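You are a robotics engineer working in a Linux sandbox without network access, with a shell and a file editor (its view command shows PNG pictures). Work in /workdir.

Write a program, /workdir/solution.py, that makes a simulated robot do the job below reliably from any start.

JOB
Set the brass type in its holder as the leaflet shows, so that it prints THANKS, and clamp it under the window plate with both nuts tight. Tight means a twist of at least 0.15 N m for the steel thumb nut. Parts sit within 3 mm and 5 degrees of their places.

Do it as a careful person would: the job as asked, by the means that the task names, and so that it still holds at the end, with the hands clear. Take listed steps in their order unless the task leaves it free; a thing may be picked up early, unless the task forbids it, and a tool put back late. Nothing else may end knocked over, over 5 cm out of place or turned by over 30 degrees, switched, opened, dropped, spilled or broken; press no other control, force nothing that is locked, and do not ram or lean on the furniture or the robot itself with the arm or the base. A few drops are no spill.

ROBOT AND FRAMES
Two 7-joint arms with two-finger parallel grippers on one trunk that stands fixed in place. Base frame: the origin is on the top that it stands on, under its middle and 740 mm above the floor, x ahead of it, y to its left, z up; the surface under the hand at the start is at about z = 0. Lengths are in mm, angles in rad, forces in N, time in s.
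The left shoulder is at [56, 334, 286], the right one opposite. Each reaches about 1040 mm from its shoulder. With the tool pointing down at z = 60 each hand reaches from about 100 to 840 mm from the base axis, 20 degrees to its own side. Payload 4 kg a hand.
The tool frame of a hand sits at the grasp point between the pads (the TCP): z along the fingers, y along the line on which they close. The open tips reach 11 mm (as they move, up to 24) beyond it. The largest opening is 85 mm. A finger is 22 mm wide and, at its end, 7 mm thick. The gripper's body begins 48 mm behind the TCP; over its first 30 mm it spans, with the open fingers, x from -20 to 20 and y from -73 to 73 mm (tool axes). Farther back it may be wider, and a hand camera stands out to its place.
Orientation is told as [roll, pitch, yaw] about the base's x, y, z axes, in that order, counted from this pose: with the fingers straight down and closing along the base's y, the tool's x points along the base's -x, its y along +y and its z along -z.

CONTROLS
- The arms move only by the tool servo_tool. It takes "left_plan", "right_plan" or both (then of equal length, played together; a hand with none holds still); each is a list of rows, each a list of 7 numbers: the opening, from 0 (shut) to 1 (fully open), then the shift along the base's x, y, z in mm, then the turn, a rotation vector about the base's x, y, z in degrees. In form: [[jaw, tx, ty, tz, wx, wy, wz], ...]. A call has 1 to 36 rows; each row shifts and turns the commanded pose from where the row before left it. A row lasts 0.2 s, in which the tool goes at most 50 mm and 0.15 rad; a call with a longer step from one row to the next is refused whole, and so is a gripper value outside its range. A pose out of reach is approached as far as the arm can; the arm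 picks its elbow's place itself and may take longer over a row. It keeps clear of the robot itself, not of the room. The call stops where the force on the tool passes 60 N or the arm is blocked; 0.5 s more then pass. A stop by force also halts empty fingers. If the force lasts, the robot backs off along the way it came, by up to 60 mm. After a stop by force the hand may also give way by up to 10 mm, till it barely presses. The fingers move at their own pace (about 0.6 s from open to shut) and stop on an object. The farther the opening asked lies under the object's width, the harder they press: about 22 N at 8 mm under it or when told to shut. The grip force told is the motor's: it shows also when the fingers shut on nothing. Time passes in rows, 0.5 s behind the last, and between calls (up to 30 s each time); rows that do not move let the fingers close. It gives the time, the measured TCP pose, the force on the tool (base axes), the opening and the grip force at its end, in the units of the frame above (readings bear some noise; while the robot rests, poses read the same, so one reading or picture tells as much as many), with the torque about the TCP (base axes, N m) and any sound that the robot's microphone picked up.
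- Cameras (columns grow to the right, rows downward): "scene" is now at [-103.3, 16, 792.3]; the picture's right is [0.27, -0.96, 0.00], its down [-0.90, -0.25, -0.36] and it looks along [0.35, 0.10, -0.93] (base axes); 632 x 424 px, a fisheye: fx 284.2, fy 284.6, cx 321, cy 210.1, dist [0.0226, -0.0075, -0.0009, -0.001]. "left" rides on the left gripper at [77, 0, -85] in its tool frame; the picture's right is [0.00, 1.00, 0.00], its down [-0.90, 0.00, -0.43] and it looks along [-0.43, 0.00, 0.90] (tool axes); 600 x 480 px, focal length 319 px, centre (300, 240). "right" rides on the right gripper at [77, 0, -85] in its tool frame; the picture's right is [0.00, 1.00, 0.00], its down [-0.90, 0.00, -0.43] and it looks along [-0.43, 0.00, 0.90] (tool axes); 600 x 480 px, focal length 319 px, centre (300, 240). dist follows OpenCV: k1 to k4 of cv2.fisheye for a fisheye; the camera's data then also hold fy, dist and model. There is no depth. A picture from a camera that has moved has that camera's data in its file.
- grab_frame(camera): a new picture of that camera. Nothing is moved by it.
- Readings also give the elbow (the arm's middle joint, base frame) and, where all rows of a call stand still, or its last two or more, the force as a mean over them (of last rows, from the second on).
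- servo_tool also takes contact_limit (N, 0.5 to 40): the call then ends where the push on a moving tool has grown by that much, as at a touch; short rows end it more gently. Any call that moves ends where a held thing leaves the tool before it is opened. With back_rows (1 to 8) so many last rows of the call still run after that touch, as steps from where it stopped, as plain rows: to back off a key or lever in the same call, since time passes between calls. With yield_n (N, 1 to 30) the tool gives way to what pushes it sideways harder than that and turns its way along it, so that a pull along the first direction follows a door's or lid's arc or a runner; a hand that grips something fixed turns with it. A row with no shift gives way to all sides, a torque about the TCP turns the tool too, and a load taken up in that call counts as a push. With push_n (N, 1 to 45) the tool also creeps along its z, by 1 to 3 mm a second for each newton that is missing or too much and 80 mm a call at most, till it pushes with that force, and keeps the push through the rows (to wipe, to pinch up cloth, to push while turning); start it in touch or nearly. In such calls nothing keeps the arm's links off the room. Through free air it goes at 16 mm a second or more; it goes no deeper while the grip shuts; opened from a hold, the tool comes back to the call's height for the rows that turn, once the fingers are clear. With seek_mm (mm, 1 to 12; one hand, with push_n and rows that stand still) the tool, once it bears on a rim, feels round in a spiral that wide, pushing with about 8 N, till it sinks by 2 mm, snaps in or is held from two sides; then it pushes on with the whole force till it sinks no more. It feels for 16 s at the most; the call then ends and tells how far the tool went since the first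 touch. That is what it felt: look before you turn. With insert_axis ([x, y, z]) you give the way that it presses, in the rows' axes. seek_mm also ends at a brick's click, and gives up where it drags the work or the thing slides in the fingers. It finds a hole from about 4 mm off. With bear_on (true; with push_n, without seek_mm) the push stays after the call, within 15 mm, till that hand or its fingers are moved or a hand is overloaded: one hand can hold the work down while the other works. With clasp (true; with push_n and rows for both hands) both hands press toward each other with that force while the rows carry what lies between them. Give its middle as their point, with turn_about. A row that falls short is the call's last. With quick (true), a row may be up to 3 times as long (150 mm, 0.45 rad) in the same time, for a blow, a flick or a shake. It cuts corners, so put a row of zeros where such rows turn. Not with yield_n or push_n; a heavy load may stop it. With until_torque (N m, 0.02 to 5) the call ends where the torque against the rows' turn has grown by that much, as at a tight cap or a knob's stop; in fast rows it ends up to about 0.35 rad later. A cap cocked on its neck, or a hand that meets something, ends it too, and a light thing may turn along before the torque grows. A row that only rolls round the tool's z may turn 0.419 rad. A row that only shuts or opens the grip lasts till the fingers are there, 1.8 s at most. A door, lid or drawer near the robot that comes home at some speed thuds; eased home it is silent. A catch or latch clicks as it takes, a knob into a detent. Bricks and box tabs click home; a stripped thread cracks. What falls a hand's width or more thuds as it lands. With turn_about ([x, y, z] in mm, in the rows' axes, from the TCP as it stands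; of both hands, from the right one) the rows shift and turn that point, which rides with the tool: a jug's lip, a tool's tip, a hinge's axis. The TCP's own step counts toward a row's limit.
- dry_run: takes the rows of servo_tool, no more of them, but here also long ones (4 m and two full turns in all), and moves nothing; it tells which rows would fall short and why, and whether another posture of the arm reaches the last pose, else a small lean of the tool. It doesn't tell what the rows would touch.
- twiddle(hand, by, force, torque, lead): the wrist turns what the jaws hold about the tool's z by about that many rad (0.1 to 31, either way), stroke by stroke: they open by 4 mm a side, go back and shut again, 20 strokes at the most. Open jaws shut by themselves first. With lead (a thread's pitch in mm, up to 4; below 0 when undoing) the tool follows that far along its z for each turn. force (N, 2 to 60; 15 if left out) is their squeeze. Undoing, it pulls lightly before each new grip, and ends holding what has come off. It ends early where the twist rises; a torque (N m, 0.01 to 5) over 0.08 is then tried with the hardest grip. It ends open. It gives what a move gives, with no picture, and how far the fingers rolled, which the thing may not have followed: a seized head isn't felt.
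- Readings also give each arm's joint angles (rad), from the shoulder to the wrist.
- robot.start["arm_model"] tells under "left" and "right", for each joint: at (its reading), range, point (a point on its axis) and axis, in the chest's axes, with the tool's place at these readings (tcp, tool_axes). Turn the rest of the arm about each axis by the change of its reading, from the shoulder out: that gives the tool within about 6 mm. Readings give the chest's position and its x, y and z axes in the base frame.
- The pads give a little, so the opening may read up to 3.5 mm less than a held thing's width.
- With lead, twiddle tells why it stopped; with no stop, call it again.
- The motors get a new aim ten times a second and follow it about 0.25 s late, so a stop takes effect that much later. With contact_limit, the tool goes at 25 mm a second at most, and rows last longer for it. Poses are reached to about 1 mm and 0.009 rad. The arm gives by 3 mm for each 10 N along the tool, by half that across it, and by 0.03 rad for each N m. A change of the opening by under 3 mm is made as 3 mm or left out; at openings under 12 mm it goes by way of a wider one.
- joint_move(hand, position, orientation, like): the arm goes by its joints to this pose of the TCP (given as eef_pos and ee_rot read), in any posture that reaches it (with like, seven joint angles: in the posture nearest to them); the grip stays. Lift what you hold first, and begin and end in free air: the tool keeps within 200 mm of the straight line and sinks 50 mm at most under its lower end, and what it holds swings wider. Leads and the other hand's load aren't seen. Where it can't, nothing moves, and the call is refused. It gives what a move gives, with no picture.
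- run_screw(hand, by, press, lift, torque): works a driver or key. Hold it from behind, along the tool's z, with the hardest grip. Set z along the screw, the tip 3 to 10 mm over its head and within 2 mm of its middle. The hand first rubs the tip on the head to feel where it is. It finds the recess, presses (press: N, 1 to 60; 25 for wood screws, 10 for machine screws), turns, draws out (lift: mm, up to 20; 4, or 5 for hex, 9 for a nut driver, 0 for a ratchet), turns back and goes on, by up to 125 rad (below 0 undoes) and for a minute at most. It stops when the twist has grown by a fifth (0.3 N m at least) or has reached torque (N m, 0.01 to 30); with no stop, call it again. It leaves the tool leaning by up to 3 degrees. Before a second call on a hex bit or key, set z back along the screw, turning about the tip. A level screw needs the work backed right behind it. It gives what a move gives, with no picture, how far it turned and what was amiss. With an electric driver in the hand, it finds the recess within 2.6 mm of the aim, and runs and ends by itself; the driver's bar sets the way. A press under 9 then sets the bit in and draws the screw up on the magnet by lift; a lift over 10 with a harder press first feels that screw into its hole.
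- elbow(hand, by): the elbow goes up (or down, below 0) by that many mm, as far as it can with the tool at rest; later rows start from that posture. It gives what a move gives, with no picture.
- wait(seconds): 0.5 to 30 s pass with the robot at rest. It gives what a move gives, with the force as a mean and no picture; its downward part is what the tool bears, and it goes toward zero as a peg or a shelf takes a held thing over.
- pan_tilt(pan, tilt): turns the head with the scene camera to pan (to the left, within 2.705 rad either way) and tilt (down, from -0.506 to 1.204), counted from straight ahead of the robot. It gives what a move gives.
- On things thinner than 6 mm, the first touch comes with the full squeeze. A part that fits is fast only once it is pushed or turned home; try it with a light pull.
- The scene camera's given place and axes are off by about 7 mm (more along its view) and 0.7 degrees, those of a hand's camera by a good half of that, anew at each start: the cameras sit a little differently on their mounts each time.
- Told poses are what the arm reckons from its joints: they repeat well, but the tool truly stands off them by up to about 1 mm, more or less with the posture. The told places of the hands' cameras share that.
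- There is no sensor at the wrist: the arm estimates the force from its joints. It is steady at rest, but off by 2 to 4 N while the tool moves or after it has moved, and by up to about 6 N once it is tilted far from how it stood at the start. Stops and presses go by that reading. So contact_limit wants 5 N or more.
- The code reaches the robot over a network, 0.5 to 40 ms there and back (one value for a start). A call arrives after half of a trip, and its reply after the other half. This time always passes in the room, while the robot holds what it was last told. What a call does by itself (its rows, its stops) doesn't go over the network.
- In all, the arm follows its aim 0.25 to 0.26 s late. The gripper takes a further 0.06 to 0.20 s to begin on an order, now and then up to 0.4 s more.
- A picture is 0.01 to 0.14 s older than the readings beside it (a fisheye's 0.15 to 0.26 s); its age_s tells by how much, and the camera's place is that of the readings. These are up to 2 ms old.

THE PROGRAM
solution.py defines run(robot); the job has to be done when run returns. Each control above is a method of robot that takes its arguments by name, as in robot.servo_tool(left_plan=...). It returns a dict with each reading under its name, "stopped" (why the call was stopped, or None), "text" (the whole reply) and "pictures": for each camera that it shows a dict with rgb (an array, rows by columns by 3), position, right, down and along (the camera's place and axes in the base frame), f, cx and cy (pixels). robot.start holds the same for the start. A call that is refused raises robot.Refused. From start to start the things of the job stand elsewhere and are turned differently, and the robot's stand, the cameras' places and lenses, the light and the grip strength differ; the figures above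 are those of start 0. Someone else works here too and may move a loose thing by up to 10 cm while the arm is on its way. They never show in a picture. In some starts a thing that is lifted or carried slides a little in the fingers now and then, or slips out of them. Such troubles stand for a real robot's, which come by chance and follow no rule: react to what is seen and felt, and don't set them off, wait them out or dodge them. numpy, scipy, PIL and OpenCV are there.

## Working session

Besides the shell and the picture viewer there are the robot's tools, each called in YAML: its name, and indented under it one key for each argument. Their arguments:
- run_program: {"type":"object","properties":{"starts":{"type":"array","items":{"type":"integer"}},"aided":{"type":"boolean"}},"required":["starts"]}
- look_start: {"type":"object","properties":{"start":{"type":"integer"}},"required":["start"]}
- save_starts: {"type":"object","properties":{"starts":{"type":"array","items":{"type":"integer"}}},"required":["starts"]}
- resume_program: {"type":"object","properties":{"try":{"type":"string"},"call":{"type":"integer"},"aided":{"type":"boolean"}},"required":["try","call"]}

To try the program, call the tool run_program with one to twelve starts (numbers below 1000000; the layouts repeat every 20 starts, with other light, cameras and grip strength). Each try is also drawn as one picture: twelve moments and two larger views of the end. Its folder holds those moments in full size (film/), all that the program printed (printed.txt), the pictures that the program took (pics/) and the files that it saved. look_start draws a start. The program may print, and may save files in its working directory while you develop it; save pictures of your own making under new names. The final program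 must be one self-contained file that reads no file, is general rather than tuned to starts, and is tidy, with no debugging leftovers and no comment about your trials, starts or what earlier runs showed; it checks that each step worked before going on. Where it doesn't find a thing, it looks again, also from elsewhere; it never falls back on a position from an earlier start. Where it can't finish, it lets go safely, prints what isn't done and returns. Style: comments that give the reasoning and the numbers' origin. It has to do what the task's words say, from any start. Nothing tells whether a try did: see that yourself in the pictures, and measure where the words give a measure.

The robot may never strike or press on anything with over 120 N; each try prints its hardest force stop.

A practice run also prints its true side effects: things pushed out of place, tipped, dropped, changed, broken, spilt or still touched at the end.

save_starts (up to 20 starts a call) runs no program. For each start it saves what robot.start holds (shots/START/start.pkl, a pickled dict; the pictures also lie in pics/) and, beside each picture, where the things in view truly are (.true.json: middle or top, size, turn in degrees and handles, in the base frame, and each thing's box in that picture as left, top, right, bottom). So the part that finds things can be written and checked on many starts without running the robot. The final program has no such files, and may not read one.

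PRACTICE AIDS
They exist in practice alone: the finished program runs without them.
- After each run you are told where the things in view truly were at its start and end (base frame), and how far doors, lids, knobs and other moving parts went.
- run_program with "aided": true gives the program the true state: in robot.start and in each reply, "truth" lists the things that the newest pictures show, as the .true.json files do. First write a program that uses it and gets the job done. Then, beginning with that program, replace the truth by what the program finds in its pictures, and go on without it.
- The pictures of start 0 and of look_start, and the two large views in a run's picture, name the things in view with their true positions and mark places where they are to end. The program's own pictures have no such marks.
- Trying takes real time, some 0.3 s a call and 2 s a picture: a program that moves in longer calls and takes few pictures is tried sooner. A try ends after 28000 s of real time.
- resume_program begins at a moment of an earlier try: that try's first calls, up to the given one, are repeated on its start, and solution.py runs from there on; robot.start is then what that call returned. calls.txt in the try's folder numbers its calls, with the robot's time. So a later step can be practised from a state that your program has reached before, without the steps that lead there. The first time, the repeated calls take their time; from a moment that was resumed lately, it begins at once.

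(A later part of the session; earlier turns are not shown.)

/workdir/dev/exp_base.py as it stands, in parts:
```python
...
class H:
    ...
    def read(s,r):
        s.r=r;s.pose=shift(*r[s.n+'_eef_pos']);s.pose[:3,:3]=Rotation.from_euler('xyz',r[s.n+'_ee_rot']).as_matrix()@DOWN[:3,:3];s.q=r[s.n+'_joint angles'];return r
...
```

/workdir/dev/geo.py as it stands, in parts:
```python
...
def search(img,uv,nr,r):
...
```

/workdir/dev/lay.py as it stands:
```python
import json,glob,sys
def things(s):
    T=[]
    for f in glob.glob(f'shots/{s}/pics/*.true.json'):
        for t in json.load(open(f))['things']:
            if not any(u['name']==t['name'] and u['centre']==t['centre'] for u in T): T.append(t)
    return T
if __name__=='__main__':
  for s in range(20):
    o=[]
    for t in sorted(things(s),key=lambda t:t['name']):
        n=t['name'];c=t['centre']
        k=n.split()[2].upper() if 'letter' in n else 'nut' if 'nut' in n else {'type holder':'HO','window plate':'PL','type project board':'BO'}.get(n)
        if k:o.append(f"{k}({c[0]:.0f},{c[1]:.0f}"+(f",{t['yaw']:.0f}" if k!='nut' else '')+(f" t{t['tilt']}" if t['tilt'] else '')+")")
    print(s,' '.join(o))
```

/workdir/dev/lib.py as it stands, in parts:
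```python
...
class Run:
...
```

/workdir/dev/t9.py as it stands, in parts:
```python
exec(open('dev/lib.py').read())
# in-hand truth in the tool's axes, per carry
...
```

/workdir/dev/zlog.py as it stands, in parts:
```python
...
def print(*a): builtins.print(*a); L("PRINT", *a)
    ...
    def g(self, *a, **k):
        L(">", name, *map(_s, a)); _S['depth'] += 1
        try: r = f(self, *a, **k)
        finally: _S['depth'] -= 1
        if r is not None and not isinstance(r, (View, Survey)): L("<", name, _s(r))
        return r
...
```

View /workdir/w/a.png

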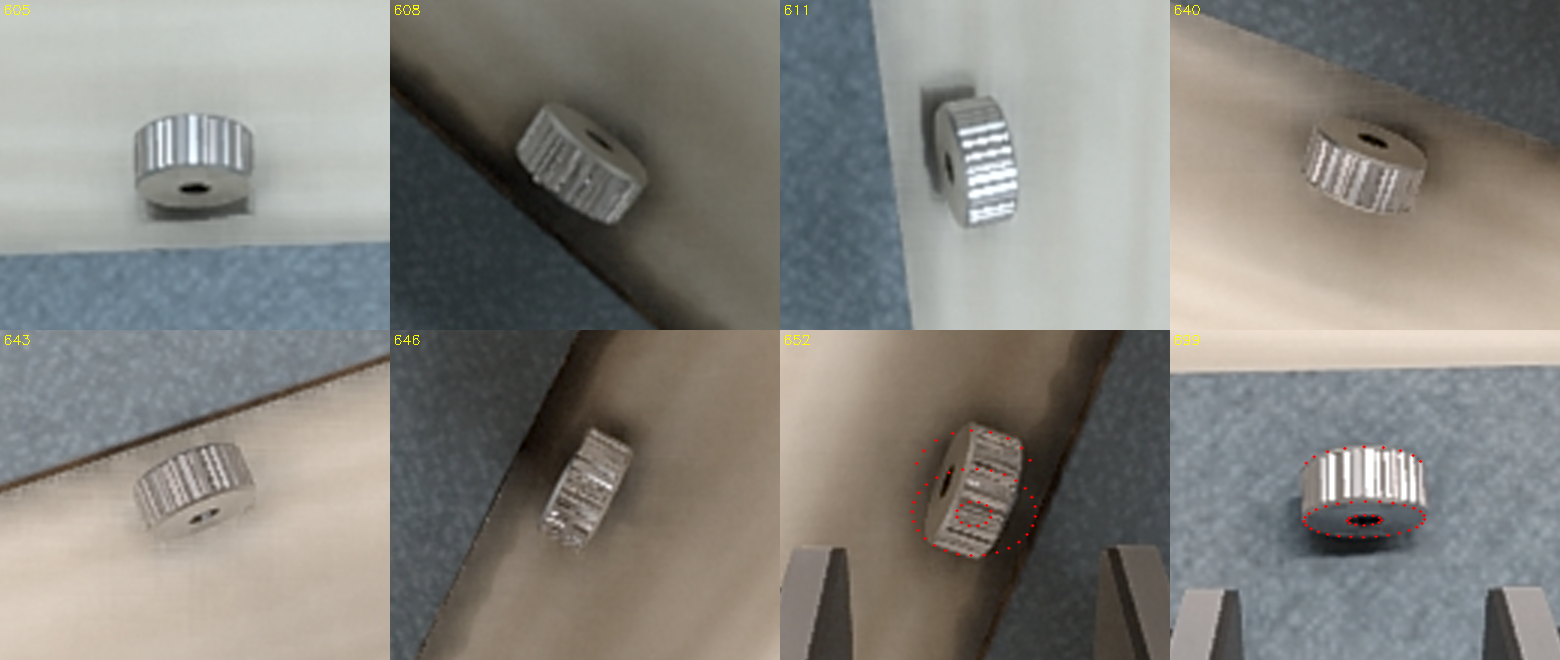

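```bash
cd /workdir; cat > w/q.py <<'E'
import re,glob,sys
for f in sorted(glob.glob(f'runs/{sys.argv[1]}_*/log.txt')):
    L=open(f).read().split('\n');o=[];cur=None;hand=''
    for l in L:
        if '< choose_grip' in l: hand=l.split('(')[1][0]
        if '> wrench' in l: cur=hand+':';last=None
        elif '< wrench' in l: o.append(cur+l.split()[-1][0]);cur=None
        elif cur is not None:
            m=re.search(r'stopped in row (\d+)',l)
            if m: cur+=m.group(1)+',';last=1
            elif 'glide' in l:
                if not last: cur+='-,'
                last=None
    print(f[9:16],' '.join(o))
print()
for f in sorted(glob.glob(f'runs/{sys.argv[1]}_*/log.txt')):
    L=open(f).read().split('\n');o=[]
    for l in L:
        if '< choose_grip' in l: g=re.search(r'grip\[(.*?)\]w([\d.]+)',l)
        if '> take ' in l: t0=None;name=l.split('take ')[1].split('[')[0];n0=int(l[1:5])
        if 'left the tool' in l: v=[float(x) for x in g.group(1).split()];o.append(f"{name} w{g.group(2)} +{int(l[1:5])-n0} {'jm' if 'joint' in l else 'row'+l.split('row ')[1][0]} p{v[4]:.0f}")
    print(f[9:16],sum('> take ' in l for l in L),o)
E
python3 w/q.py 017; grep -m1 -o "grip_force.*" runs/017_start8/printed.txt
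```

```text
start0/ l:3,6,15,T l:6,6,6,T
start3/ l:10,11,12,T l:5,3,3,T
start4/ l:-,14,12,12,T l:4,5,4,T
start5/ 
start6/ l:2,2,2,T l:2,2,3,T
start7/ 
start8/ l:2,13,2,T l:-,-,-,15,-,-,-,4,-,-,-,-,-,-,10,F l:-,-,-,-,6,15,-,-,-,-,-,8,-,-,-,F l:12,-,-,-,-,-,-,-,-,-,-,-,-,-,-,F l:13,-,-,-,-,-,-,-,-,-,10,-,-,-,-,F l:-,-,-,-,-,9,-,-,-,7,-,-,-,-,11,F l:-,-,-,6,9,-,-,5,-,-,-,8,-,-,-,F l:-,-,-,-,8,10,-,-,-,-,-,4,-,-,-,F l:-,6,-,-,-,11,-,-,-,-,-,-,-,-,13,F l:-,-,-,-,5,-,-,-,-,-,-,12,-,-,-,F l:-,13,14,14,T
start9/ 

start0/ 14 ['H w21.0 +5 jm p0', 'S w22.0 +6 jm p0', 'nut w22.0 +5 row3 p0']
start3/ 12 ['K w22.0 +5 row3 p0']
start4/ 13 ['T w22.0 +9 jm p0', 'K w22.0 +5 row3 p0']
start5/ 21 []
start6/ 28 ['plate w52.0 +5 row3 p0', 'plate w52.0 +5 row3 p0', 'nut w22.0 +5 row3 p0', 'nut w22.0 +6 jm p0', 'nut w22.0 +5 row3 p0']
start7/ 14 ['T w22.0 +5 row3 p0', 'K w22.0 +5 row3 p0', 'plate w52.0 +6 jm p0']
start8/ 24 ['type w30.0 +4 row3 p-105', 'type w30.0 +5 jm p-105', 'type w30.0 +6 jm p-135', 'N w22.0 +5 row3 p0', 'K w22.0 +5 row3 p0', 'nut w22.0 +4 row3 p-58']
start9/ 10 []
```

```bash
cd /workdir; cat > dev/t8.py <<'E'
exec(open('dev/lib.py').read())
for s in (8,4,3,0,6):
  R=Run(f'017_start{s}');H=[t for t in list(R.D['views'].values())[-1]['truth'] if 'holder' in t['name']][0];seq={}
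  for n,v in R.D['views'].items():
    for t in v['truth'] or []:
        if 'nut' in t['name'] and 34<t['centre'][2]<43:
            k=np.sign(np.dot(np.subtract(t['centre'],H['centre'])[:2],(1,1)));e=(t['centre'][2],t['yaw'],t['tilt'])
            if not seq.setdefault(k,[]) or seq[k][-1][1:]!=e: seq[k].append((n,*e))
  for k in seq: print(s,' '.join('%d:z%.0f,y%.0f,t%d'%e for e in seq[k][:14]))
E
python3 dev/t8.py; grep -h -B2 "> screw 2$" runs/017_*/log.txt | grep -v "^--\|screw" | awk 'NR%2==0' | cut -c1-150; grep -B1 "> twirl" runs/011*/log.txt | grep "glide.*w2[0-9]" | cut -c1-170
```

```text
8 596:z39,y97,t0 785:z35,y88,t0 822:z35,y83,t0 990:z35,y84,t0 1155:z35,y85,t0 1324:z35,y86,t0
8 760:z35,y15,t180 785:z35,y14,t180 906:z35,y-93,t180 990:z35,y-175,t180 1072:z35,y79,t180 1155:z35,y-11,t180 1239:z35,y-91,t180 1324:z35,y-164,t180 1408:z35,y121,t180 1492:z35,y31,t180 1575:z35,y-48,t180
4 391:z39,y-54,t0 462:z35,y-63,t0 501:z35,y-64,t0
4 437:z39,y90,t0 522:z35,y82,t0
3 395:z39,y-176,t0 435:z35,y-179,t0 468:z35,y-180,t0 493:z35,y180,t0
3 412:z39,y135,t0 493:z35,y130,t0 541:z35,y129,t0
0 453:z39,y-18,t0 547:z35,y-23,t0 582:z35,y-24,t0
0 524:z39,y-18,t0 604:z35,y-24,t0
6 813:z39,y-90,t0 880:z35,y-97,t0 915:z35,y-102,t0
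6 857:z39,y54,t0 880:z39,y55,t0 915:z39,y54,t0 936:z35,y48,t0
[ 444    706   775]   glide [241.64 -87.17  61.53  -0.3    0.11 -89.56] miss [-0.24  0.06 -1.4   0.12  0.18 -0.17] TOUCH w22.1
[ 518    888  1014]   glide [242.01 115.27  60.19  -0.34  -0.11  90.59] miss [-0.06 -0.21 -2.45  0.01  0.17 -0.11] TOUCH w22.1
[ 385    622   691]   glide [281.41 108.1   60.07   0.02  -0.16 105.61] miss [ 0.34  0.01 -2.64 -0.04  0.15 -0.21] TOUCH w22.8
[ 406    712   810]   glide [283.58 -92.7   60.16  -0.09  -0.27 -89.66] miss [-0.33  0.22 -2.15 -0.01 -0.02 -0.05] TOUCH w22.8
[ 383    569   628]   glide [ 283.2  -116.49   59.51    0.21    0.2   -90.09] miss [ 0.47  0.23 -2.44 -0.03 -0.21  0.09] TOUCH w22.1
[ 429    681   787]   glide [283.14  84.95  60.47  -0.3    0.22  90.11] miss [-0.11  0.01 -2.29 -0.01 -0.13 -0.07] TOUCH w22.1
[ 805   1381  1520]   glide [ 235.39 -215.7    59.88    0.3    -0.07  -89.89] miss [ 0.17 -0.15 -2.58  0.07 -0.13 -0.28] TOUCH w22.1
[ 849   1496  1676]   glide [235.23 -13.86  59.49  -0.15   0.34  89.82] miss [ 0.09 -0.18 -2.78  0.05  0.08 -0.08] TOUCH w22.1
[ 588   1021  1122]   glide [393.15  63.14  59.86  -0.35  -0.   -47.02] miss [-0.01  0.07 -2.43 -0.07  0.03  0.08] TOUCH w22.1
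[ 754   1396  1494]   glide [192.06  71.56  60.25  -0.21  -0.01 177.9 ] miss [ 0.03  0.17 -0.11 -0.08 -0.02  0.11]  w22.7
runs/011_start1/log.txt-[ 387    608   594]   glide [ 228.68 -120.6    60.8     0.03   -0.19  -88.17] miss [-0.3   0.02 -2.07 -0.1  -0.14 -0.28] TOUCH w22.1
runs/011_start1/log.txt-[ 406    715   752]   glide [223.15  80.86  59.64  -0.35  -0.12  91.32] miss [ 0.17  0.25 -2.73  0.06  0.27  0.22] TOUCH w22.7
runs/011_start2/log.txt-[ 470    724   676]   glide [ 280.32 -132.38   60.38   -0.1    -0.06  -90.09] miss [-0.03 -0.22 -2.21  0.29  0.04 -0.19] TOUCH w22.9
runs/011_start2/log.txt-[ 556    983   945]   glide [282.15  70.92  61.35  -0.05  -0.32  90.01] miss [-0.02  0.51 -0.28 -0.03 -0.05  0.29]  w22.9
```

```bash
cd /workdir; grep -c REFUSED runs/017_start8/log.txt; sed -n '586,589p;752,755p' runs/017_start8/calls.txt; grep "^\[ 58[4-8]\|^\[ 75[0-4]" runs/017_start8/log.txt | cut -c1-150; cat > solution.py <<'E'
import numpy as np
def run(robot):
    h = 'left' if robot.start['left_width'] < 30 else 'right'
    P0 = np.array(robot.start[h+'_eef_pos']); st = dict(r=robot.start)
    def go(rows, **k):
        st['r'] = robot.servo_tool(**{h+'_plan': [[0]+[float(x) for x in r] for r in rows]}, **k); return st['r']
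    def pos(): return np.array(st['r'][h+'_eef_pos'])
    def truth():
        t = robot.grab_frame(camera=h)['truth']; t = t if isinstance(t, list) else t['things']
        return min([(x['centre'], x['yaw'], x['tilt']) for x in t if 'nut' in x['name']], key=lambda e: np.linalg.norm(e[0]-pos()))
    print(h, P0, truth())
    for dx, dy, pace in [(0,0,1.2),(0,0,.4),(.6,0,1.2),(-.6,0,1.2),(0,.6,1.2),(0,-.6,1.2),(0,0,1.2)]:
        go([list(P0+(dx,dy,0)-pos())+[0,0,0]])
        n = min(36, int(14/pace)); r = go([[0,0,-14/n,0,0,0]]*n, contact_limit=6)
        print(dx, dy, pace, 'stop' if r['stopped'] else '-', (pos()-P0).round(1), r[h+'_ft_force'], truth(), r[h+'_width'])
        r = go([[0,0,(P0[2]-pos()[2])/6,0,0,0]]*6, contact_limit=8)
        if r['stopped']: print('   lift stopped', (pos()-P0).round(1), truth())
E
```

```text
2
586 1017.7 s grab_frame
587 1018.6 s servo_tool
588 1021.0 s servo_tool
589 1068.9 s twiddle
752 1395.6 s servo_tool
753 1443.2 s twiddle
754 1444.1 s servo_tool
755 1445.2 s servo_tool
[ 584   1016  1111]   TRUTH steel thumb nut [393.0, 65.0, 63.0] 95.0 0 vs nut[393.44  64.58  63.62  -0.3   -0.27  -2.01]
[ 584   1016  1111]   fit nut[393.3   64.44  63.62  -0.3   -0.27  -2.01] by [-0.14 -0.14  0.    0.    0.    0.  ] met 0.93 views [584]
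[ 584   1016  1111]   fit holder[291.89  66.28  24.81  -0.11   0.03  -2.04] by [-0.73 -1.47 -0.19 -0.11  0.02  0.04] met 0.70 views [584]
[ 584   1016  1111]  > lower_into right [101.    0.   16.5   0.    0.    0. ] 3.50 1.50
[ 585   1018  1114]   glide [392.85  63.02  68.74  -0.39  -0.01 -47.02] miss [-0.32  0.18  0.35  0.37  0.18 -0.04]  w22.1
[ 585   1018  1114]   > sight_load right
[ 586   1018  1115]    TRUTH steel thumb nut [393.0, 63.0, 47.0] 95.0 0 vs nut[393.05  62.57  47.42  -0.23   0.42  -2.01]
[ 586   1018  1115]    fit nut[393.05  62.99  47.42  -0.23   0.42  -2.01] by [-0.02  0.42  0.    0.    0.    0.  ] met 0.95 views [586]
[ 586   1018  1115]    fit holder[292.19  66.87  24.95  -0.07   0.04  -2.04] by [ 0.27  0.6  -0.05 -0.07  0.03  0.  ] met 0.71 views [586]
[ 587   1019  1116]   glide [393.15  63.15  67.86  -0.35  -0.   -47.02] miss [-0.15 -0.07 -0.63  0.39  0.14 -0.03]  w22.1
[ 588   1021  1122]   glide [393.15  63.14  59.86  -0.35  -0.   -47.02] miss [-0.01  0.07 -2.43 -0.07  0.03  0.08] TOUCH w22.1
[ 588   1021  1122]  > screw 2
[ 750   1391  1489]   TRUTH steel thumb nut [191.0, 71.0, 64.0] 17.0 180 vs nut[191.18  70.39  63.62  -0.13  -0.09  -2.01]
[ 750   1391  1489]   fit nut[191.87  70.5   63.62  -0.13  -0.09  -2.01] by [ 0.69  0.13 -0.    0.   -0.01 -0.  ] met 0.98 views [750]
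[ 750   1391  1489]   fit holder[292.38  66.95  24.79  -0.18   0.21  -1.91] by [ 0.18  0.08 -0.21 -0.19  0.21  0.13] met 0.73 views [750]
[ 750   1391  1489]  > lower_into left [-101.     0.    16.5    0.     0.     0. ] 3.50 1.50
[ 751   1393  1491]   glide [191.74  71.29  69.19  -0.18   0.08 177.89] miss [-0.46  0.01  0.33  0.29 -0.21  0.1 ]  w22.7
[ 751   1393  1491]   > sight_load left
[ 752   1393  1491]    TRUTH steel thumb nut [190.0, 70.0, 48.0] 17.0 179 vs nut[190.98  70.49  47.82   0.12   0.41  -2.01]
[ 752   1393  1491]    fit nut[190.66  70.48  47.83   0.12   0.41  -2.01] by [-0.33 -0.03  0.    0.   -0.01 -0.  ] met 0.93 views [752]
[ 752   1393  1492]    fit holder[292.45  67.23  25.03  -0.21   0.12  -1.9 ] by [ 0.07  0.29  0.03 -0.22  0.11  0.01] met 0.78 views [752]
[ 753   1394  1493]   glide [192.07  71.59  68.25  -0.21  -0.01 177.9 ] miss [ 0.6  -0.32  0.29  0.21 -0.3   0.11]  w22.7
[ 754   1396  1494]   glide [192.06  71.56  60.25  -0.21  -0.01 177.9 ] miss [ 0.03  0.17 -0.11 -0.08 -0.02  0.11]  w22.7
[ 754   1396  1494]  > screw 2
```

resume_program:
  try: "017_start8"
  call: 753
  aided: true

```text
start 8: the program ran to its end; ended at 1443 s after 29 calls; force stops 0; side effects: type holder is still touched; picture: runs/018_start8/film.png
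truly, at the start (base frame, mm): type holder middle [292.0, 67.0, 24.0], turned -2.0 degrees; brass letter t type middle [503.0, -23.0, 10.0], turned 1.0 degrees; brass letter h type middle [31.0, 150.0, 12.0], turned -76.0 degrees; brass letter a type middle [356.0, 258.0, 20.0], turned 58.0 degrees; brass letter n type middle [321.0, -84.0, 20.0], turned 96.0 degrees; brass letter k type middle [479.0, 79.0, 20.0], turned -179.0 degrees; brass letter s type middle [450.0, 225.0, 20.0], turned 110.0 degrees; window plate middle [394.0, -105.0, 21.0], turned -90.0 degrees; steel thumb nut middle [185.0, -207.0, 11.0], turned -26.0 degrees; steel thumb nut middle [336.0, 11.0, 13.0], turned 96.0 degrees; brass letter y type middle [429.0, 170.0, 20.0], turned -89.0 degrees; type project board middle [339.0, -15.0, 9.0], turned -90.0 degrees; stamp leaflet middle [614.0, -15.0, 133.0], turned -90.0 degrees; brass letter l type middle [234.0, 176.0, 20.0], turned -86.0 degrees; floral paper pad middle [619.0, 520.0, 14.0], turned -97.0 degrees; script paper pad middle [624.0, 525.0, 5.0], turned -86.0 degrees
truly, at the end (base frame, mm): type holder middle [292.0, 67.0, 24.0], turned -2.0 degrees; brass letter t type middle [346.0, 65.0, 30.0], turned -2.0 degrees; brass letter h type middle [325.0, 66.0, 30.0], turned -2.0 degrees; brass letter a type middle [303.0, 67.0, 30.0], turned -2.0 degrees; brass letter n type middle [280.0, 67.0, 30.0], turned 178.0 degrees; brass letter k type middle [259.0, 68.0, 30.0], turned -2.0 degrees; brass letter s type middle [239.0, 69.0, 30.0], turned 178.0 degrees; window plate middle [292.0, 67.0, 28.0], turned -2.0 degrees; steel thumb nut middle [158.0, 29.0, 5.0], turned -60.0 degrees; brass letter l type middle [234.0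, 176.0, 20.0], turned -86.0 degrees; type project board middle [339.0, -15.0, 9.0], turned -90.0 degrees; stamp leaflet middle [614.0, -15.0, 133.0], turned -90.0 degrees
left [193.   69.1  64.5] ([158.0, 29.0, 5.0], -60.0, 0)
0 0 1.2 stop [ 0.2 -0.2 -0.2] [0.7, -0.2, 1.1] ([158.0, 29.0, 5.0], -60.0, 0) 0.0
0 0 0.4 stop [ 0.4  0.6 -0.1] [0.6, -0.5, 1.2] ([158.0, 29.0, 5.0], -60.0, 0) 0.0
0.6 0 1.2 stop [ 0.2 -0.5 -0.3] [0.6, 0.4, 1.4] ([158.0, 29.0, 5.0], -60.0, 0) 0.0
-0.6 0 1.2 stop [-0.8 -0.1 -0.3] [0.9, 0.4, 1.9] ([158.0, 29.0, 5.0], -60.0, 0) 0.0
0 0.6 1.2 stop [ 0.2  0.7 -0.2] [0.5, 0.2, 1.7] ([158.0, 29.0, 5.0], -60.0, 0) 0.0
0 -0.6 1.2 stop [-0.2 -0.3 -0.2] [0.4, 0.9, 2.5] ([158.0, 29.0, 5.0], -60.0, 0) 0.0
0 0 1.2 stop [-0.2 -0.3 -0.2] [0.5, 1.4, 1.6] ([158.0, 29.0, 5.0], -60.0, 0) 0.0
```

```bash
cd /workdir; ls; ls dev runs; cat build.sh; wc -l dev/p*.py; cat dev/p0_*.py dev/p1_*.py
```

```text
__pycache__
build.sh
dev
pics
runs
shots
solution.py
start0
w
dev:
base.py
collect.py
crop.py
ed.py
exp1.py
exp_base.py
geo.py
lay.py
lib.py
m1.py
m2.py
m3.py
m4.py
m5.py
m6.py
m7.py
m8.py
m9.py
mont.py
p0_head.py
p1_parts.py
p2_kin.py
p3_fit.py
p4_find.py
p5_recognise.py
p6_hand.py
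p7_bench.py
p8_job.py
t1.py
t2.py
t3.py
t4.py
t5.py
t6.py
t7.py
t8.py
t9.py
zlog.py

runs:
002_start0
003_start0
004_start0
005_start15
006_start18
006_start8
007_start18
007_start8
008_start0
008_start11
008_start13
008_start14
008_start16
008_start19
008_start3
008_start6
009_start0
010_start1
011_start1
011_start2
012_start2
013_start2
014_start2
015_start2
016_start2
017_start0
017_start3
017_start4
017_start5
017_start6
017_start7
017_start8
017_start9
018_start8
#!/bin/sh
cd /workdir; cat dev/p[0-9]_*.py > solution.py
[ "$1" = final ] || cat dev/zlog.py >> solution.py
python3 -m py_compile solution.py
  123 dev/p0_head.py
  163 dev/p1_parts.py
   40 dev/p2_kin.py
  170 dev/p3_fit.py
  118 dev/p4_find.py
  113 dev/p5_recognise.py
  301 dev/p6_hand.py
  213 dev/p7_bench.py
  317 dev/p8_job.py
 1558 total
"""Sets the brass type for THANKS in its holder and clamps it under the window plate.

Lengths are in mm, angles in degrees unless a name says otherwise, and poses are 4 x 4 matrices in the base frame.
"""
import collections
import functools
import itertools

import cv2
import numpy as np
from scipy.spatial.transform import Rotation


class Trouble(Exception):
    """A step has not worked out; the job goes on from a fresh look. stray is a part whose place is now in doubt."""

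    def __init__(self, what, stray=None):
        super().__init__(what)
        self.stray = stray


# ---------------------------------------------------------------- geometry

DOWN = np.diag([-1.0, 1.0, -1.0, 1.0])  # the tool's axes at zero roll, pitch and yaw


def shift(x=0.0, y=0.0, z=0.0):
    pose = np.eye(4)
    pose[:3, 3] = x, y, z
    return pose


def turn(x=0.0, y=0.0, z=0.0):
    """The pose that turns by this rotation vector."""
    pose = np.eye(4)
    pose[:3, :3] = cv2.Rodrigues(np.radians(np.array([x, y, z], float)))[0]
    return pose


def pose_of(position, axes):
    """The pose with these x, y and z axes, which may have been rounded."""
    left, _, right = np.linalg.svd(np.transpose(axes))
    pose = shift(*position)
    pose[:3, :3] = left @ right
    return pose


def inverse(pose):
    return np.linalg.inv(pose)


def carry(pose, points):
    return np.asarray(points, float) @ pose[:3, :3].T + pose[:3, 3]


def rotation_vector(matrix):
    return np.degrees(Rotation.from_matrix(matrix[:3, :3]).as_rotvec())


def offset(origin, pose):
    """Shift and turn from one pose to another, in the first one's axes."""
    relative = inverse(origin) @ pose
    return np.r_[relative[:3, 3], rotation_vector(relative)]


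def moved(pose, step):
    """The opposite of offset."""
    return pose @ shift(*step[:3]) @ turn(*step[3:])


def unit(vectors):
    return vectors / np.maximum(np.linalg.norm(vectors, axis=-1, keepdims=True), 1e-9)


def tilt(pose):
    """The angle between a pose's z and straight up."""
    return np.degrees(np.arccos(np.clip(pose[2, 2], -1, 1)))


def heading(pose):
    """The turn about the vertical that is left once the pose is stood upright the shortest way."""
    return np.degrees(np.arctan2(pose[1, 0] - pose[0, 1], pose[0, 0] + pose[1, 1]))


def levelled(pose, z):
    return shift(*pose[:2, 3], z) @ turn(z=heading(pose))


def gap(first, second):
    """The distance between two poses, seen from above."""
    return np.linalg.norm(first[:2, 3] - second[:2, 3])


def box(x, y, z):
    """A box as its lowest and its highest corner; a single number is a size about zero."""
    return np.sort([np.array([-.5, .5]) * span if np.isscalar(span) else span for span in (x, y, z)], axis=1).T


def corners(extent):
    return np.array(list(itertools.product(*extent.T)))


def skin(extent, spacing):
    """Points all over the faces of a box."""
    axes = [np.linspace(low, high, int(np.ceil((high - low) / spacing)) + 1) for low, high in extent.T]
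    grid = np.stack(np.meshgrid(*axes), -1).reshape(-1, 3)
    return grid[np.isclose(grid[:, None], extent).any((1, 2))]


def box_distance(extent, points):
    """How far points lie outside a box; below zero inside it."""
    beyond = np.maximum(extent[0] - points, points - extent[1])
    return np.linalg.norm(np.maximum(beyond, 0), axis=-1) + np.minimum(beyond.max(-1), 0)


def box_hides(extent, eye, points):
    """Which of the lines from the eye to these points pass through a box."""
    rays = points - eye
    reach = (extent[:, None] - eye) / np.where(abs(rays) < 1e-9, 1e-9, rays)
    enter, leave = reach.min(0).max(1), reach.max(0).min(1)
    return (enter < leave) & (enter < 1) & (leave > 0)




# ---------------------------------------------------------------- the parts
# Their sizes were measured by fitting edges in close pictures from several sides. Each part has its own axes,
# with z up. A type's and a nut's origin is its middle; that of the others is the middle of the top face.

WORD = "THANKS"
BOARD_TOP = 8.0  # above the table
HOLDER_HEIGHT = 17.0
HOLDER_TOP = BOARD_TOP + HOLDER_HEIGHT
POCKET_LENGTH, POCKET_WIDTH, POCKET_DEPTH = 127.7, 31.2, 7.0
STUD_X, STUD_HEIGHT = 101.0, 15.0
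PLATE_WIDTH, PLATE_THICKNESS = 52.0, 5.0
PLATE_REST = 23.0  # its top, while it lies on the two blocks of the board
TYPE_HEIGHT, BODY_WIDTH, FOOT_WIDTH, FOOT_HEIGHT = 22.0, 22.0, 30.0, 7.0  # the glyph stands 1 mm higher
NUT_WIDTH, NUT_HEIGHT = 22.0, 10.0
PITCH = 1.0  # of the M6 thread
LEAFLET_LEAN = 28.0  # back from the vertical

# Each type's thickness along x, and its mirrored glyph: the outline, then any hole. Y and L are spares.
HALF_S = np.array([(-6.7, 5.5), (-4.2, 3.3), (-2.6, 4.7), (0.0, 5.2), (2.6, 4.7), (3.9, 3.4), (2.4, 2.0), (-2.5, 1.4),
                   (-5.7, 0.1), (-7.2, -2.4), (-7.1, -4.7), (-5.8, -6.7), (-3.0, -8.2), (0.0, -8.5), (3.0, -8.1),
                   (5.2, -7.0)])
TYPES = {
    "T": (19.8, [(-8.3, 8.5), (-8.3, 5.2), (-1.6, 5.2), (-1.6, -8.5), (1.6, -8.5), (1.6, 5.2), (8.3, 5.2), (8.3, 8.5)]),
    "H": (21.0, [(-8.9, 8.5), (-8.9, -8.5), (-5.5, -8.5), (-5.5, -1.6), (5.5, -1.6), (5.5, -8.5), (8.9, -8.5),
                 (8.9, 8.5), (5.5, 8.5), (5.5, 1.6), (-5.5, 1.6), (-5.5, 8.5)]),
    "A": (23.2, [(-10.0, -8.5), (-6.4, -8.5), (-4.8, -5.4), (4.8, -5.4), (6.4, -8.5), (10.0, -8.5), (2.3, 8.5),
                 (-2.3, 8.5)], [(-3.4, -2.1), (0.0, 5.4), (3.4, -2.1)]),
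    "N": (21.7, [(-9.3, -8.5), (-5.3, -8.5), (5.9, 4.1), (5.9, -8.5), (9.3, -8.5), (9.3, 8.5), (5.3, 8.5), (-5.9, -4.1),
                 (-5.9, 8.5), (-9.3, 8.5)]),
    "K": (20.4, [(8.6, -8.5), (8.6, 8.5), (5.3, 8.5), (5.3, 0.6), (-3.8, 8.5), (-8.7, 8.5), (-0.4, 1.2), (-8.6, -8.5),
                 (-4.2, -8.5), (2.1, -0.9), (5.3, -3.7), (5.3, -8.5)]),
    "S": (17.6, np.r_[HALF_S, -HALF_S]),
    "Y": (21.6, [(-9.3, 8.5), (-1.7, -1.4), (-1.7, -8.5), (1.7, -8.5), (1.7, -1.4), (9.3, 8.5), (5.0, 8.5), (0.0, 1.9),
                 (-5.0, 8.5)]),
    "L": (16.6, [(6.7, 8.5), (3.4, 8.5), (3.4, -5.2), (-6.7, -5.2), (-6.7, -8.5), (6.7, -8.5)]),
}


class Shape:
    """Boxes that a part fills, rounded off by a radius, and the points of its edges (see line)."""

    def __init__(self, solids, edges=(), radius=0.0):
        self.solids, self.radius = solids, radius
        self.corners = np.concatenate([corners(solid) for solid in solids])
        self.edges = np.reshape(list(itertools.chain(*edges)), (-1, 3, 3))


class Thing:
    """A shape at a pose. A type is named by its letter, or "type" while its glyph has not been read."""

    def __init__(self, name, pose, shape=None):
        self.name, self.pose, self.shape = name, pose, shape or SHAPES[name]

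    @property
    def position(self):
        return self.pose[:3, 3]

    def corners(self):
        return carry(self.pose, self.shape.corners)

    def distance(self, points):
        local = carry(inverse(self.pose), points)
        return np.min([box_distance(solid, local) for solid in self.shape.solids], axis=0) - self.shape.radius

    def touches(self, points, margin):
        """Whether any point comes within the margin. A box round the whole thing rules most of them out first."""
        ends, room = self.corners(), margin + self.shape.radius
        for axis in (2, 0, 1):
            points = points[(points[:, axis] < ends[:, axis].max() + room)
                            & (points[:, axis] > ends[:, axis].min() - room)]
        return len(points) > 0 and self.distance(points).min() < margin

    def hides(self, eye, points):
        """Which points it hides from an eye. Its boxes shrink a hair, so that their own edges show."""
        back = inverse(self.pose)
        eye, points = carry(back, eye), carry(back, points)
        growth = np.array([[-1], [1]]) * (self.shape.radius - 0.1)
        return np.any([box_hides(solid + growth, eye, points) for solid in self.shape.solids], axis=0)


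def line(start, end, spacing, facing=(0, 0, 0)):
    """Points along an edge, each with its direction and the side from which it shows (zero for any side)."""
    along = np.subtract(end, start)
    count = max(1, round(np.linalg.norm(along) / spacing))
    return [[start + along * (index + 0.5) / count, unit(along), facing] for index in range(count)]


def loop(outline, spacing, side=0):
    """A closed edge. A level, anticlockwise one may show from outside (side 1) or from inside (-1) alone."""
    return [point for start, end in zip(outline, np.roll(outline, -1, axis=0))
            for point in line(start, end, spacing, side * np.cross(end - start, (0, 0, 1)))]


def prism(outline, depth, spacing):
    ridges = [point for start in outline for point in line(start, start + depth, spacing)]
    return loop(outline, spacing) + loop(outline + depth, spacing) + ridges


def level(points, z):
    return np.c_[points, np.full(len(points), z)]


def rectangle(length, width):
    return level([(-1, -1), (1, -1), (1, 1), (-1, 1)], 0) * (length / 2, width / 2, 0)


def circle(x, z, radius, count, facing=(0, 0, 0), outward=0):
    angles = np.arange(count) * 2 * np.pi / count
    return [[(x, 0, z) + radius * spoke, np.cross((0, 0, 1), spoke), facing + outward * spoke]
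            for spoke in level(np.c_[np.cos(angles), np.sin(angles)], 0)]


def framed(outer, inner, height):
    """The four boxes round an opening."""
    (length, width), (inner_length, inner_width) = np.divide(outer, 2), np.divide(inner, 2)
    return [solid for side in (-1, 1) for solid in (box((side * inner_length, side * length), 2 * width, (-height, 0)),
                                                    box(2 * length, (side * inner_width, side * width), (-height, 0)))]


def glyph_edges(glyph, spacing):
    """The black glyph's outline is its lower edge on the near side, else its upper one."""
    return [loop(level(outline, TYPE_HEIGHT / 2 + z), spacing, side)
            for outline in glyph for z, side in ((0, 1), (1, -1))]


def type_shape(thickness, *glyph):
    """A body on a wider foot."""
    top, shoulder = TYPE_HEIGHT / 2, FOOT_HEIGHT - TYPE_HEIGHT / 2
    half = [(FOOT_WIDTH / 2, -top), (FOOT_WIDTH / 2, shoulder), (BODY_WIDTH / 2, shoulder), (BODY_WIDTH / 2, top)]
    profile = np.array([(-thickness / 2, side * y, z) for side in (1, -1) for y, z in half[::side]])
    edges = [prism(profile, (thickness, 0, 0), 3), *glyph_edges(glyph, 2.5)]
    return Shape([box(thickness, BODY_WIDTH, TYPE_HEIGHT), box(thickness, FOOT_WIDTH, (-top, shoulder))], edges)


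def holder_shape():
    outer, pocket = (236, 46), (POCKET_LENGTH, POCKET_WIDTH)
    solids = framed(outer, pocket, HOLDER_HEIGHT) + [box(*pocket, (-HOLDER_HEIGHT, -POCKET_DEPTH))]
    solids += [box((x - 3, x + 3), 6, (0, STUD_HEIGHT)) for x in (-STUD_X, STUD_X)]
    return Shape(solids, [loop(rectangle(*outer), 5), prism(rectangle(*pocket), (0, 0, -POCKET_DEPTH), 5)])


def plate_shape():
    outer, window = (232, PLATE_WIDTH), (129, 24)
    edges = [prism(rectangle(*size), (0, 0, -PLATE_THICKNESS), 5) for size in (outer, window)]
    return Shape(framed(outer, window, PLATE_THICKNESS), edges + [circle(x, 0, 3.3, 8) for x in (-STUD_X, STUD_X)])


def nut_shape():
    """The upper face's rim and hole, and the near half of the lower rim."""
    top = NUT_HEIGHT / 2
    edges = [circle(0, top, 10.9, 28, facing=(0, 0, 1)), circle(0, top, 3.1, 12, facing=(0, 0, 1)),
             circle(0, -top, 10.9, 20, outward=1)]
    return Shape([box(20, 9, NUT_HEIGHT), box(9, 20, NUT_HEIGHT), box(15.5, 15.5, NUT_HEIGHT)], edges)


SHAPES = {letter: type_shape(*sizes) for letter, sizes in TYPES.items()}
GLYPHS = {letter: Shape(SHAPES[letter].solids, glyph_edges(glyph, 1.5)) for letter, (_, *glyph) in TYPES.items()}
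SHAPES.update(type=type_shape(20.5), holder=holder_shape(), plate=plate_shape(), nut=nut_shape(),
              blocks=Shape([box((x - 6, x + 6), 38, (-15, -PLATE_THICKNESS)) for x in (-78, 78)]),
              lump=Shape([box(0, 0, 0)], radius=18),  # brass that has not been made out
              board=Shape([box(700, 300, (-BOARD_TOP, 0))], [loop(rectangle(700, 300), 15)]))
```

```bash
cd /workdir; cat dev/p2_*.py dev/p3_*.py
```

```text
class Arm:
    """An arm's kinematics, from the model in robot.start."""

    def __init__(self, model, chest):
        self.zero = np.array(model["at"])
        self.limits = np.array(model["range"])
        self.points = carry(chest, model["point"])
        self.axes = unit(np.array(model["axis"]) @ chest[:3, :3].T)
        self.tool = chest @ pose_of(model["tcp"], model["tool_axes"])

    def forward(self, angles):
        """The tool's pose, and a point and an axis of each joint."""
        pose, points, axes = np.eye(4), [], []
        for point, axis, angle in zip(self.points, self.axes, np.degrees(angles - self.zero)):
            points.append(carry(pose, point))
            axes.append(pose[:3, :3] @ axis)
            pose = pose @ shift(*point) @ turn(*axis * angle) @ shift(*-point)
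        return pose @ self.tool, np.array(points), np.array(axes)

    def posture(self, pose):
        """Joint angles that reach a pose with the elbow straight up (third joint at zero), or None."""
        angles = np.radians([0.0, 20, 0, 110, 0, 50, 0])  # bent, with the tool down: its joints sum to 180
        for joint, column in ((0, 3), (6, 1)):  # first swing the arm towards the pose, then roll the tool
            tool, points, axes = self.forward(angles)
            have, want = (p[:2, column] - points[0, :2] * (column == 3) for p in (tool, pose))
            angles[joint] = np.sign(axes[joint, 2]) * np.arctan2(have[0] * want[1] - have[1] * want[0], have @ want)
        free = [0, 1, 3, 4, 5, 6]
        for _ in range(40):
            tool, points, axes = self.forward(angles)
            error = np.r_[(pose - tool)[:3, 3] / 300, np.radians(rotation_vector(pose @ inverse(tool)))]
            if np.linalg.norm(error) < 1e-3:
                angles = (angles + np.pi) % (2 * np.pi) - np.pi
                spare = np.minimum(angles - self.limits[:, 0], self.limits[:, 1] - angles)
                return angles if spare.min() > 0.06 else None
            jacobian = np.c_[np.cross(axes, tool[:3, 3] - points) / 300, axes][free].T
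            step = np.linalg.solve(jacobian.T @ jacobian + 1e-3 * np.eye(6), jacobian.T @ error)
            angles[free] += step / max(1, abs(step).max() / 0.5)
        return None




# ---------------------------------------------------------------- pictures and fitting

def finger_reach(opening):
    """How far the tips stand beyond the TCP: the fingers swing on 57 mm links (fitted to touches on the board)."""
    return np.sqrt(57.0 ** 2 - (opening / 2 - 4.9) ** 2) - 32.3


def finger_boxes(opening):
    """Pad, backing and linkage of both fingers, in the tool's axes, as outlined in the hand camera's picture."""
    half, tip = opening / 2, finger_reach(opening)
    return [solid for side in (-1, 1) for solid in (
        box(22, (side * half, side * (half + 7.5)), (tip - 37.5, tip)),
        box(16, (side * half, side * (half + 13.5)), (tip - 45, tip - 6)),
        box(40, (side * (half - 1), side * min(half + 50, 73)), (-100, tip - 39)))]


class Camera:
    """What has been learned about a hand's camera."""

    def __init__(self, picture, tool):
        # Its place is reckoned from the tool's: the place told with each picture strays from that by up to 1 mm.
        self.place = inverse(tool) @ pose_of(picture["position"], [picture[key] for key in ("right", "down", "along")])
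        self.mount = np.eye(4)  # from where it is said to be to where it is
        self.bias = np.eye(4)  # from the base frame as its arm reckons it to the one that both arms share
        self.felt = np.zeros(2, np.float32)  # the tint of the board's felt, which takes out the colour cast


class View:
    """A picture from a hand's camera."""

    def __init__(self, picture, camera, tool, opening):
        self.camera = camera
        self.image = picture["rgb"].astype(np.float32)
        self.told = inverse(camera.bias) @ tool @ camera.place
        self.focal = picture["f"]
        self.centre = np.array([picture["cx"], picture["cy"]]) - 0.5  # pixels are counted from their middles here
        self.free = np.zeros(self.image.shape[:2], bool)
        self.free[4:440, 4:-4] = True  # the palm covers the rows below
        self.free &= ~self.silhouette(tool, finger_boxes(opening), 0.5)

    @property
    def pose(self):
        return self.camera.bias @ self.told @ self.camera.mount

    @property
    def eye(self):
        return self.pose[:3, 3]

    def project(self, points):
        local = carry(inverse(self.pose), points)
        return self.centre + self.focal * local[..., :2] / np.maximum(local[..., 2:], 1.0)

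    def shows(self, pixels):
        """Which pixels lie in the picture and clear of the hand."""
        columns, rows = np.moveaxis(np.clip(pixels.round(), 0, np.array(self.free.shape[::-1]) - 1).astype(int), -1, 0)
        return self.free[rows, columns]

    def silhouette(self, pose, solids, margin=0.0):
        """The pixels that these boxes cover."""
        mask = np.zeros(self.free.shape, np.uint8)
        for solid in solids:
            pixels = self.project(carry(pose, corners(solid + [[-margin], [margin]])))
            cv2.fillConvexPoly(mask, cv2.convexHull((16 * pixels).astype(np.int32)), 1, shift=4)
        return mask > 0

    def beside(self, things, margin):
        """The pixels that show none of these things."""
        return ~np.any([~self.free] + [self.silhouette(one.pose, one.shape.solids, margin) for one in things], axis=0)

    def tint(self):
        """Log of red and of blue over green, less the felt's: shade and exposure drop out of it."""
        logs = np.log(cv2.GaussianBlur(self.image, (0, 0), 0.7) + 4)
        return logs[..., ::2] - logs[..., 1:2] - self.camera.felt

    def brass(self):
        """Brass lacks blue (tint -1 or less; the table's is -0.16) but not red. Its glints are a pale yellow."""
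        red, blue = np.moveaxis(self.tint(), -1, 0)
        glint = (self.image[..., :2].min(-1) > 225) & (blue < -0.25)
        return (blue < -0.65) & (red > 0) | glint


def sample(image, pixels, method=cv2.INTER_LINEAR):
    return cv2.remap(image, pixels.astype(np.float32), None, method, borderMode=cv2.BORDER_REPLICATE)


def sight(thing, view, others=()):
    """The edge points that a view shows: where they are on the thing and in the picture, and their normals there."""
    points, tangents, facings = np.moveaxis(thing.shape.edges, 1, 0)
    eye, world = view.eye, carry(thing.pose, points)
    pixels = view.project(world)
    seen = view.shows(pixels) & (np.sum((carry(inverse(thing.pose), eye) - points) * facings, axis=1) >= 0)
    for body in (thing, *others):
        seen[seen] = ~body.hides(eye, world[seen])
    points, pixels = points[seen], pixels[seen]
    along = unit(view.project(carry(thing.pose, points + 0.1 * tangents[seen])) - pixels)
    return points, pixels, along[:, ::-1] * (1, -1)


def distinct(pixels, normals):
    """Which edge points have no other edge running within 2.5 pixels of them; such pairs blur into one."""
    apart = pixels[:, None] - pixels
    across = abs(np.sum(apart * normals[:, None], axis=-1))
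    near = np.sum(apart ** 2, axis=-1) < 7 ** 2
    return ~(near & (across > 0.8) & (across < 2.5) & (abs(normals @ normals.T) > 0.97)).any(1)


def find_edges(view, pixels, normals, reach):
    """The strongest colour step along each normal, the nearer the better: its distance in pixels and its height."""
    steps = np.arange(-reach - 1, reach + 1.01, 0.5)
    lines = pixels[:, None] + steps[:, None] * normals[:, None]
    aside = (normals[:, ::-1] * (1, -1))[:, None]
    profile = sum(sample(view.image, lines + shift_by * aside, cv2.INTER_CUBIC) for shift_by in (-1.3, 0, 1.3)) / 3
    slope, steps = np.linalg.norm(profile[:, 2:] - profile[:, :-2], axis=-1), steps[1:-1]
    before, here, after = slope[:, :-2], slope[:, 1:-1], slope[:, 2:]
    peaks = np.where((here >= before) & (here > after), here, 0)
    best = np.arange(len(pixels)), np.argmax(np.sqrt(peaks) * np.exp(-0.5 * (steps[1:-1] / reach) ** 2), axis=1)
    vertex = 0.25 * (before - after)[best] / np.minimum((before - 2 * here + after)[best], -1e-6)
    return steps[1:-1][best[1]] + vertex, peaks[best]


def fit(things, views, spread, reaches=(6, 4, 3, 2, 2), others=(), riders=(), calibrate=False):
    """Moves things till their edges lie on those in the views; with calibrate, also the camera on its mount.

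    spread tells how far they may be off, along and about their own axes; reaches, how many pixels are searched in
    each round. Riders move as one with a single thing and add their edges to it. Returns for each thing the share
    of its edge points in view that were met within a pixel.
    """
    camera = views[0].camera
    priors = [thing.pose for thing in things] + [camera.mount]
    mount_spread = np.array([5, 5, 8, 0.6, 0.6, 0.6]) * (1 if calibrate else 1e-5)  # a good half of 7 mm and 0.7 deg
    stiffness = np.r_[np.tile(spread, len(things)), mount_spread] ** -2.0
    for reach in reaches:
        rows, misses, owners = [np.zeros((0, len(stiffness)))], [[]], [[]]
        for (index, thing), rider, view in itertools.product(enumerate(things), (None, *riders), views):
            member = rider or thing
            points, pixels, normals = sight(member, view, [body for body in others if body is not member])
            keep = distinct(pixels, normals)
            if not keep.any():
                continue
            points = carry(inverse(thing.pose) @ member.pose, points[keep])
            pixels, normals = pixels[keep], normals[keep]
            miss, height = find_edges(view, pixels, normals, reach)
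            relative = inverse(view.pose) @ thing.pose
            local = carry(relative, points)
            slope = np.c_[normals, -np.sum(normals * local[:, :2], axis=1) / local[:, 2]] * view.focal / local[:, 2:]
            pull = slope @ relative[:3, :3]
            row = np.zeros((len(points), len(stiffness)))
            row[:, 6 * index:6 * index + 6] = np.c_[pull, np.radians(np.cross(points, pull))]
            row[:, -6:] = -np.c_[slope, np.radians(np.cross(local, slope))]
            rows.append(row)
            misses.append(np.where(height > 3, miss, 1e3))  # a lower step is just grain
            owners.append(np.full(len(points), index))
        rows, misses, owners = np.concatenate(rows), np.concatenate(misses), np.concatenate(owners)
        poses = [thing.pose for thing in things] + [camera.mount]
        drift, step = np.concatenate(list(map(offset, priors, poses))), np.zeros(len(stiffness))
        for width in (0.6, 0.4, 0.25, 0.25):  # ever less heed is paid to the points that stay off
            weights = (reach / 2) ** -2 / (1 + ((misses - rows @ step) / (width * reach)) ** 2)
            step = np.linalg.solve(rows.T @ (rows * weights[:, None]) + np.diag(stiffness),
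                                   rows.T @ (weights * misses) - stiffness * drift)
        for thing, change in zip(things, step.reshape(-1, 6)):
            thing.pose = moved(thing.pose, change)
        for rider in riders:
            rider.pose = things[0].pose @ inverse(poses[0]) @ rider.pose
        if calibrate:
            camera.mount = moved(camera.mount, step[-6:])
    met = abs(misses - rows @ step) < 1
    return [np.sum(met & (owners == index)) / max(20, np.sum(owners == index)) for index in range(len(things))]
```

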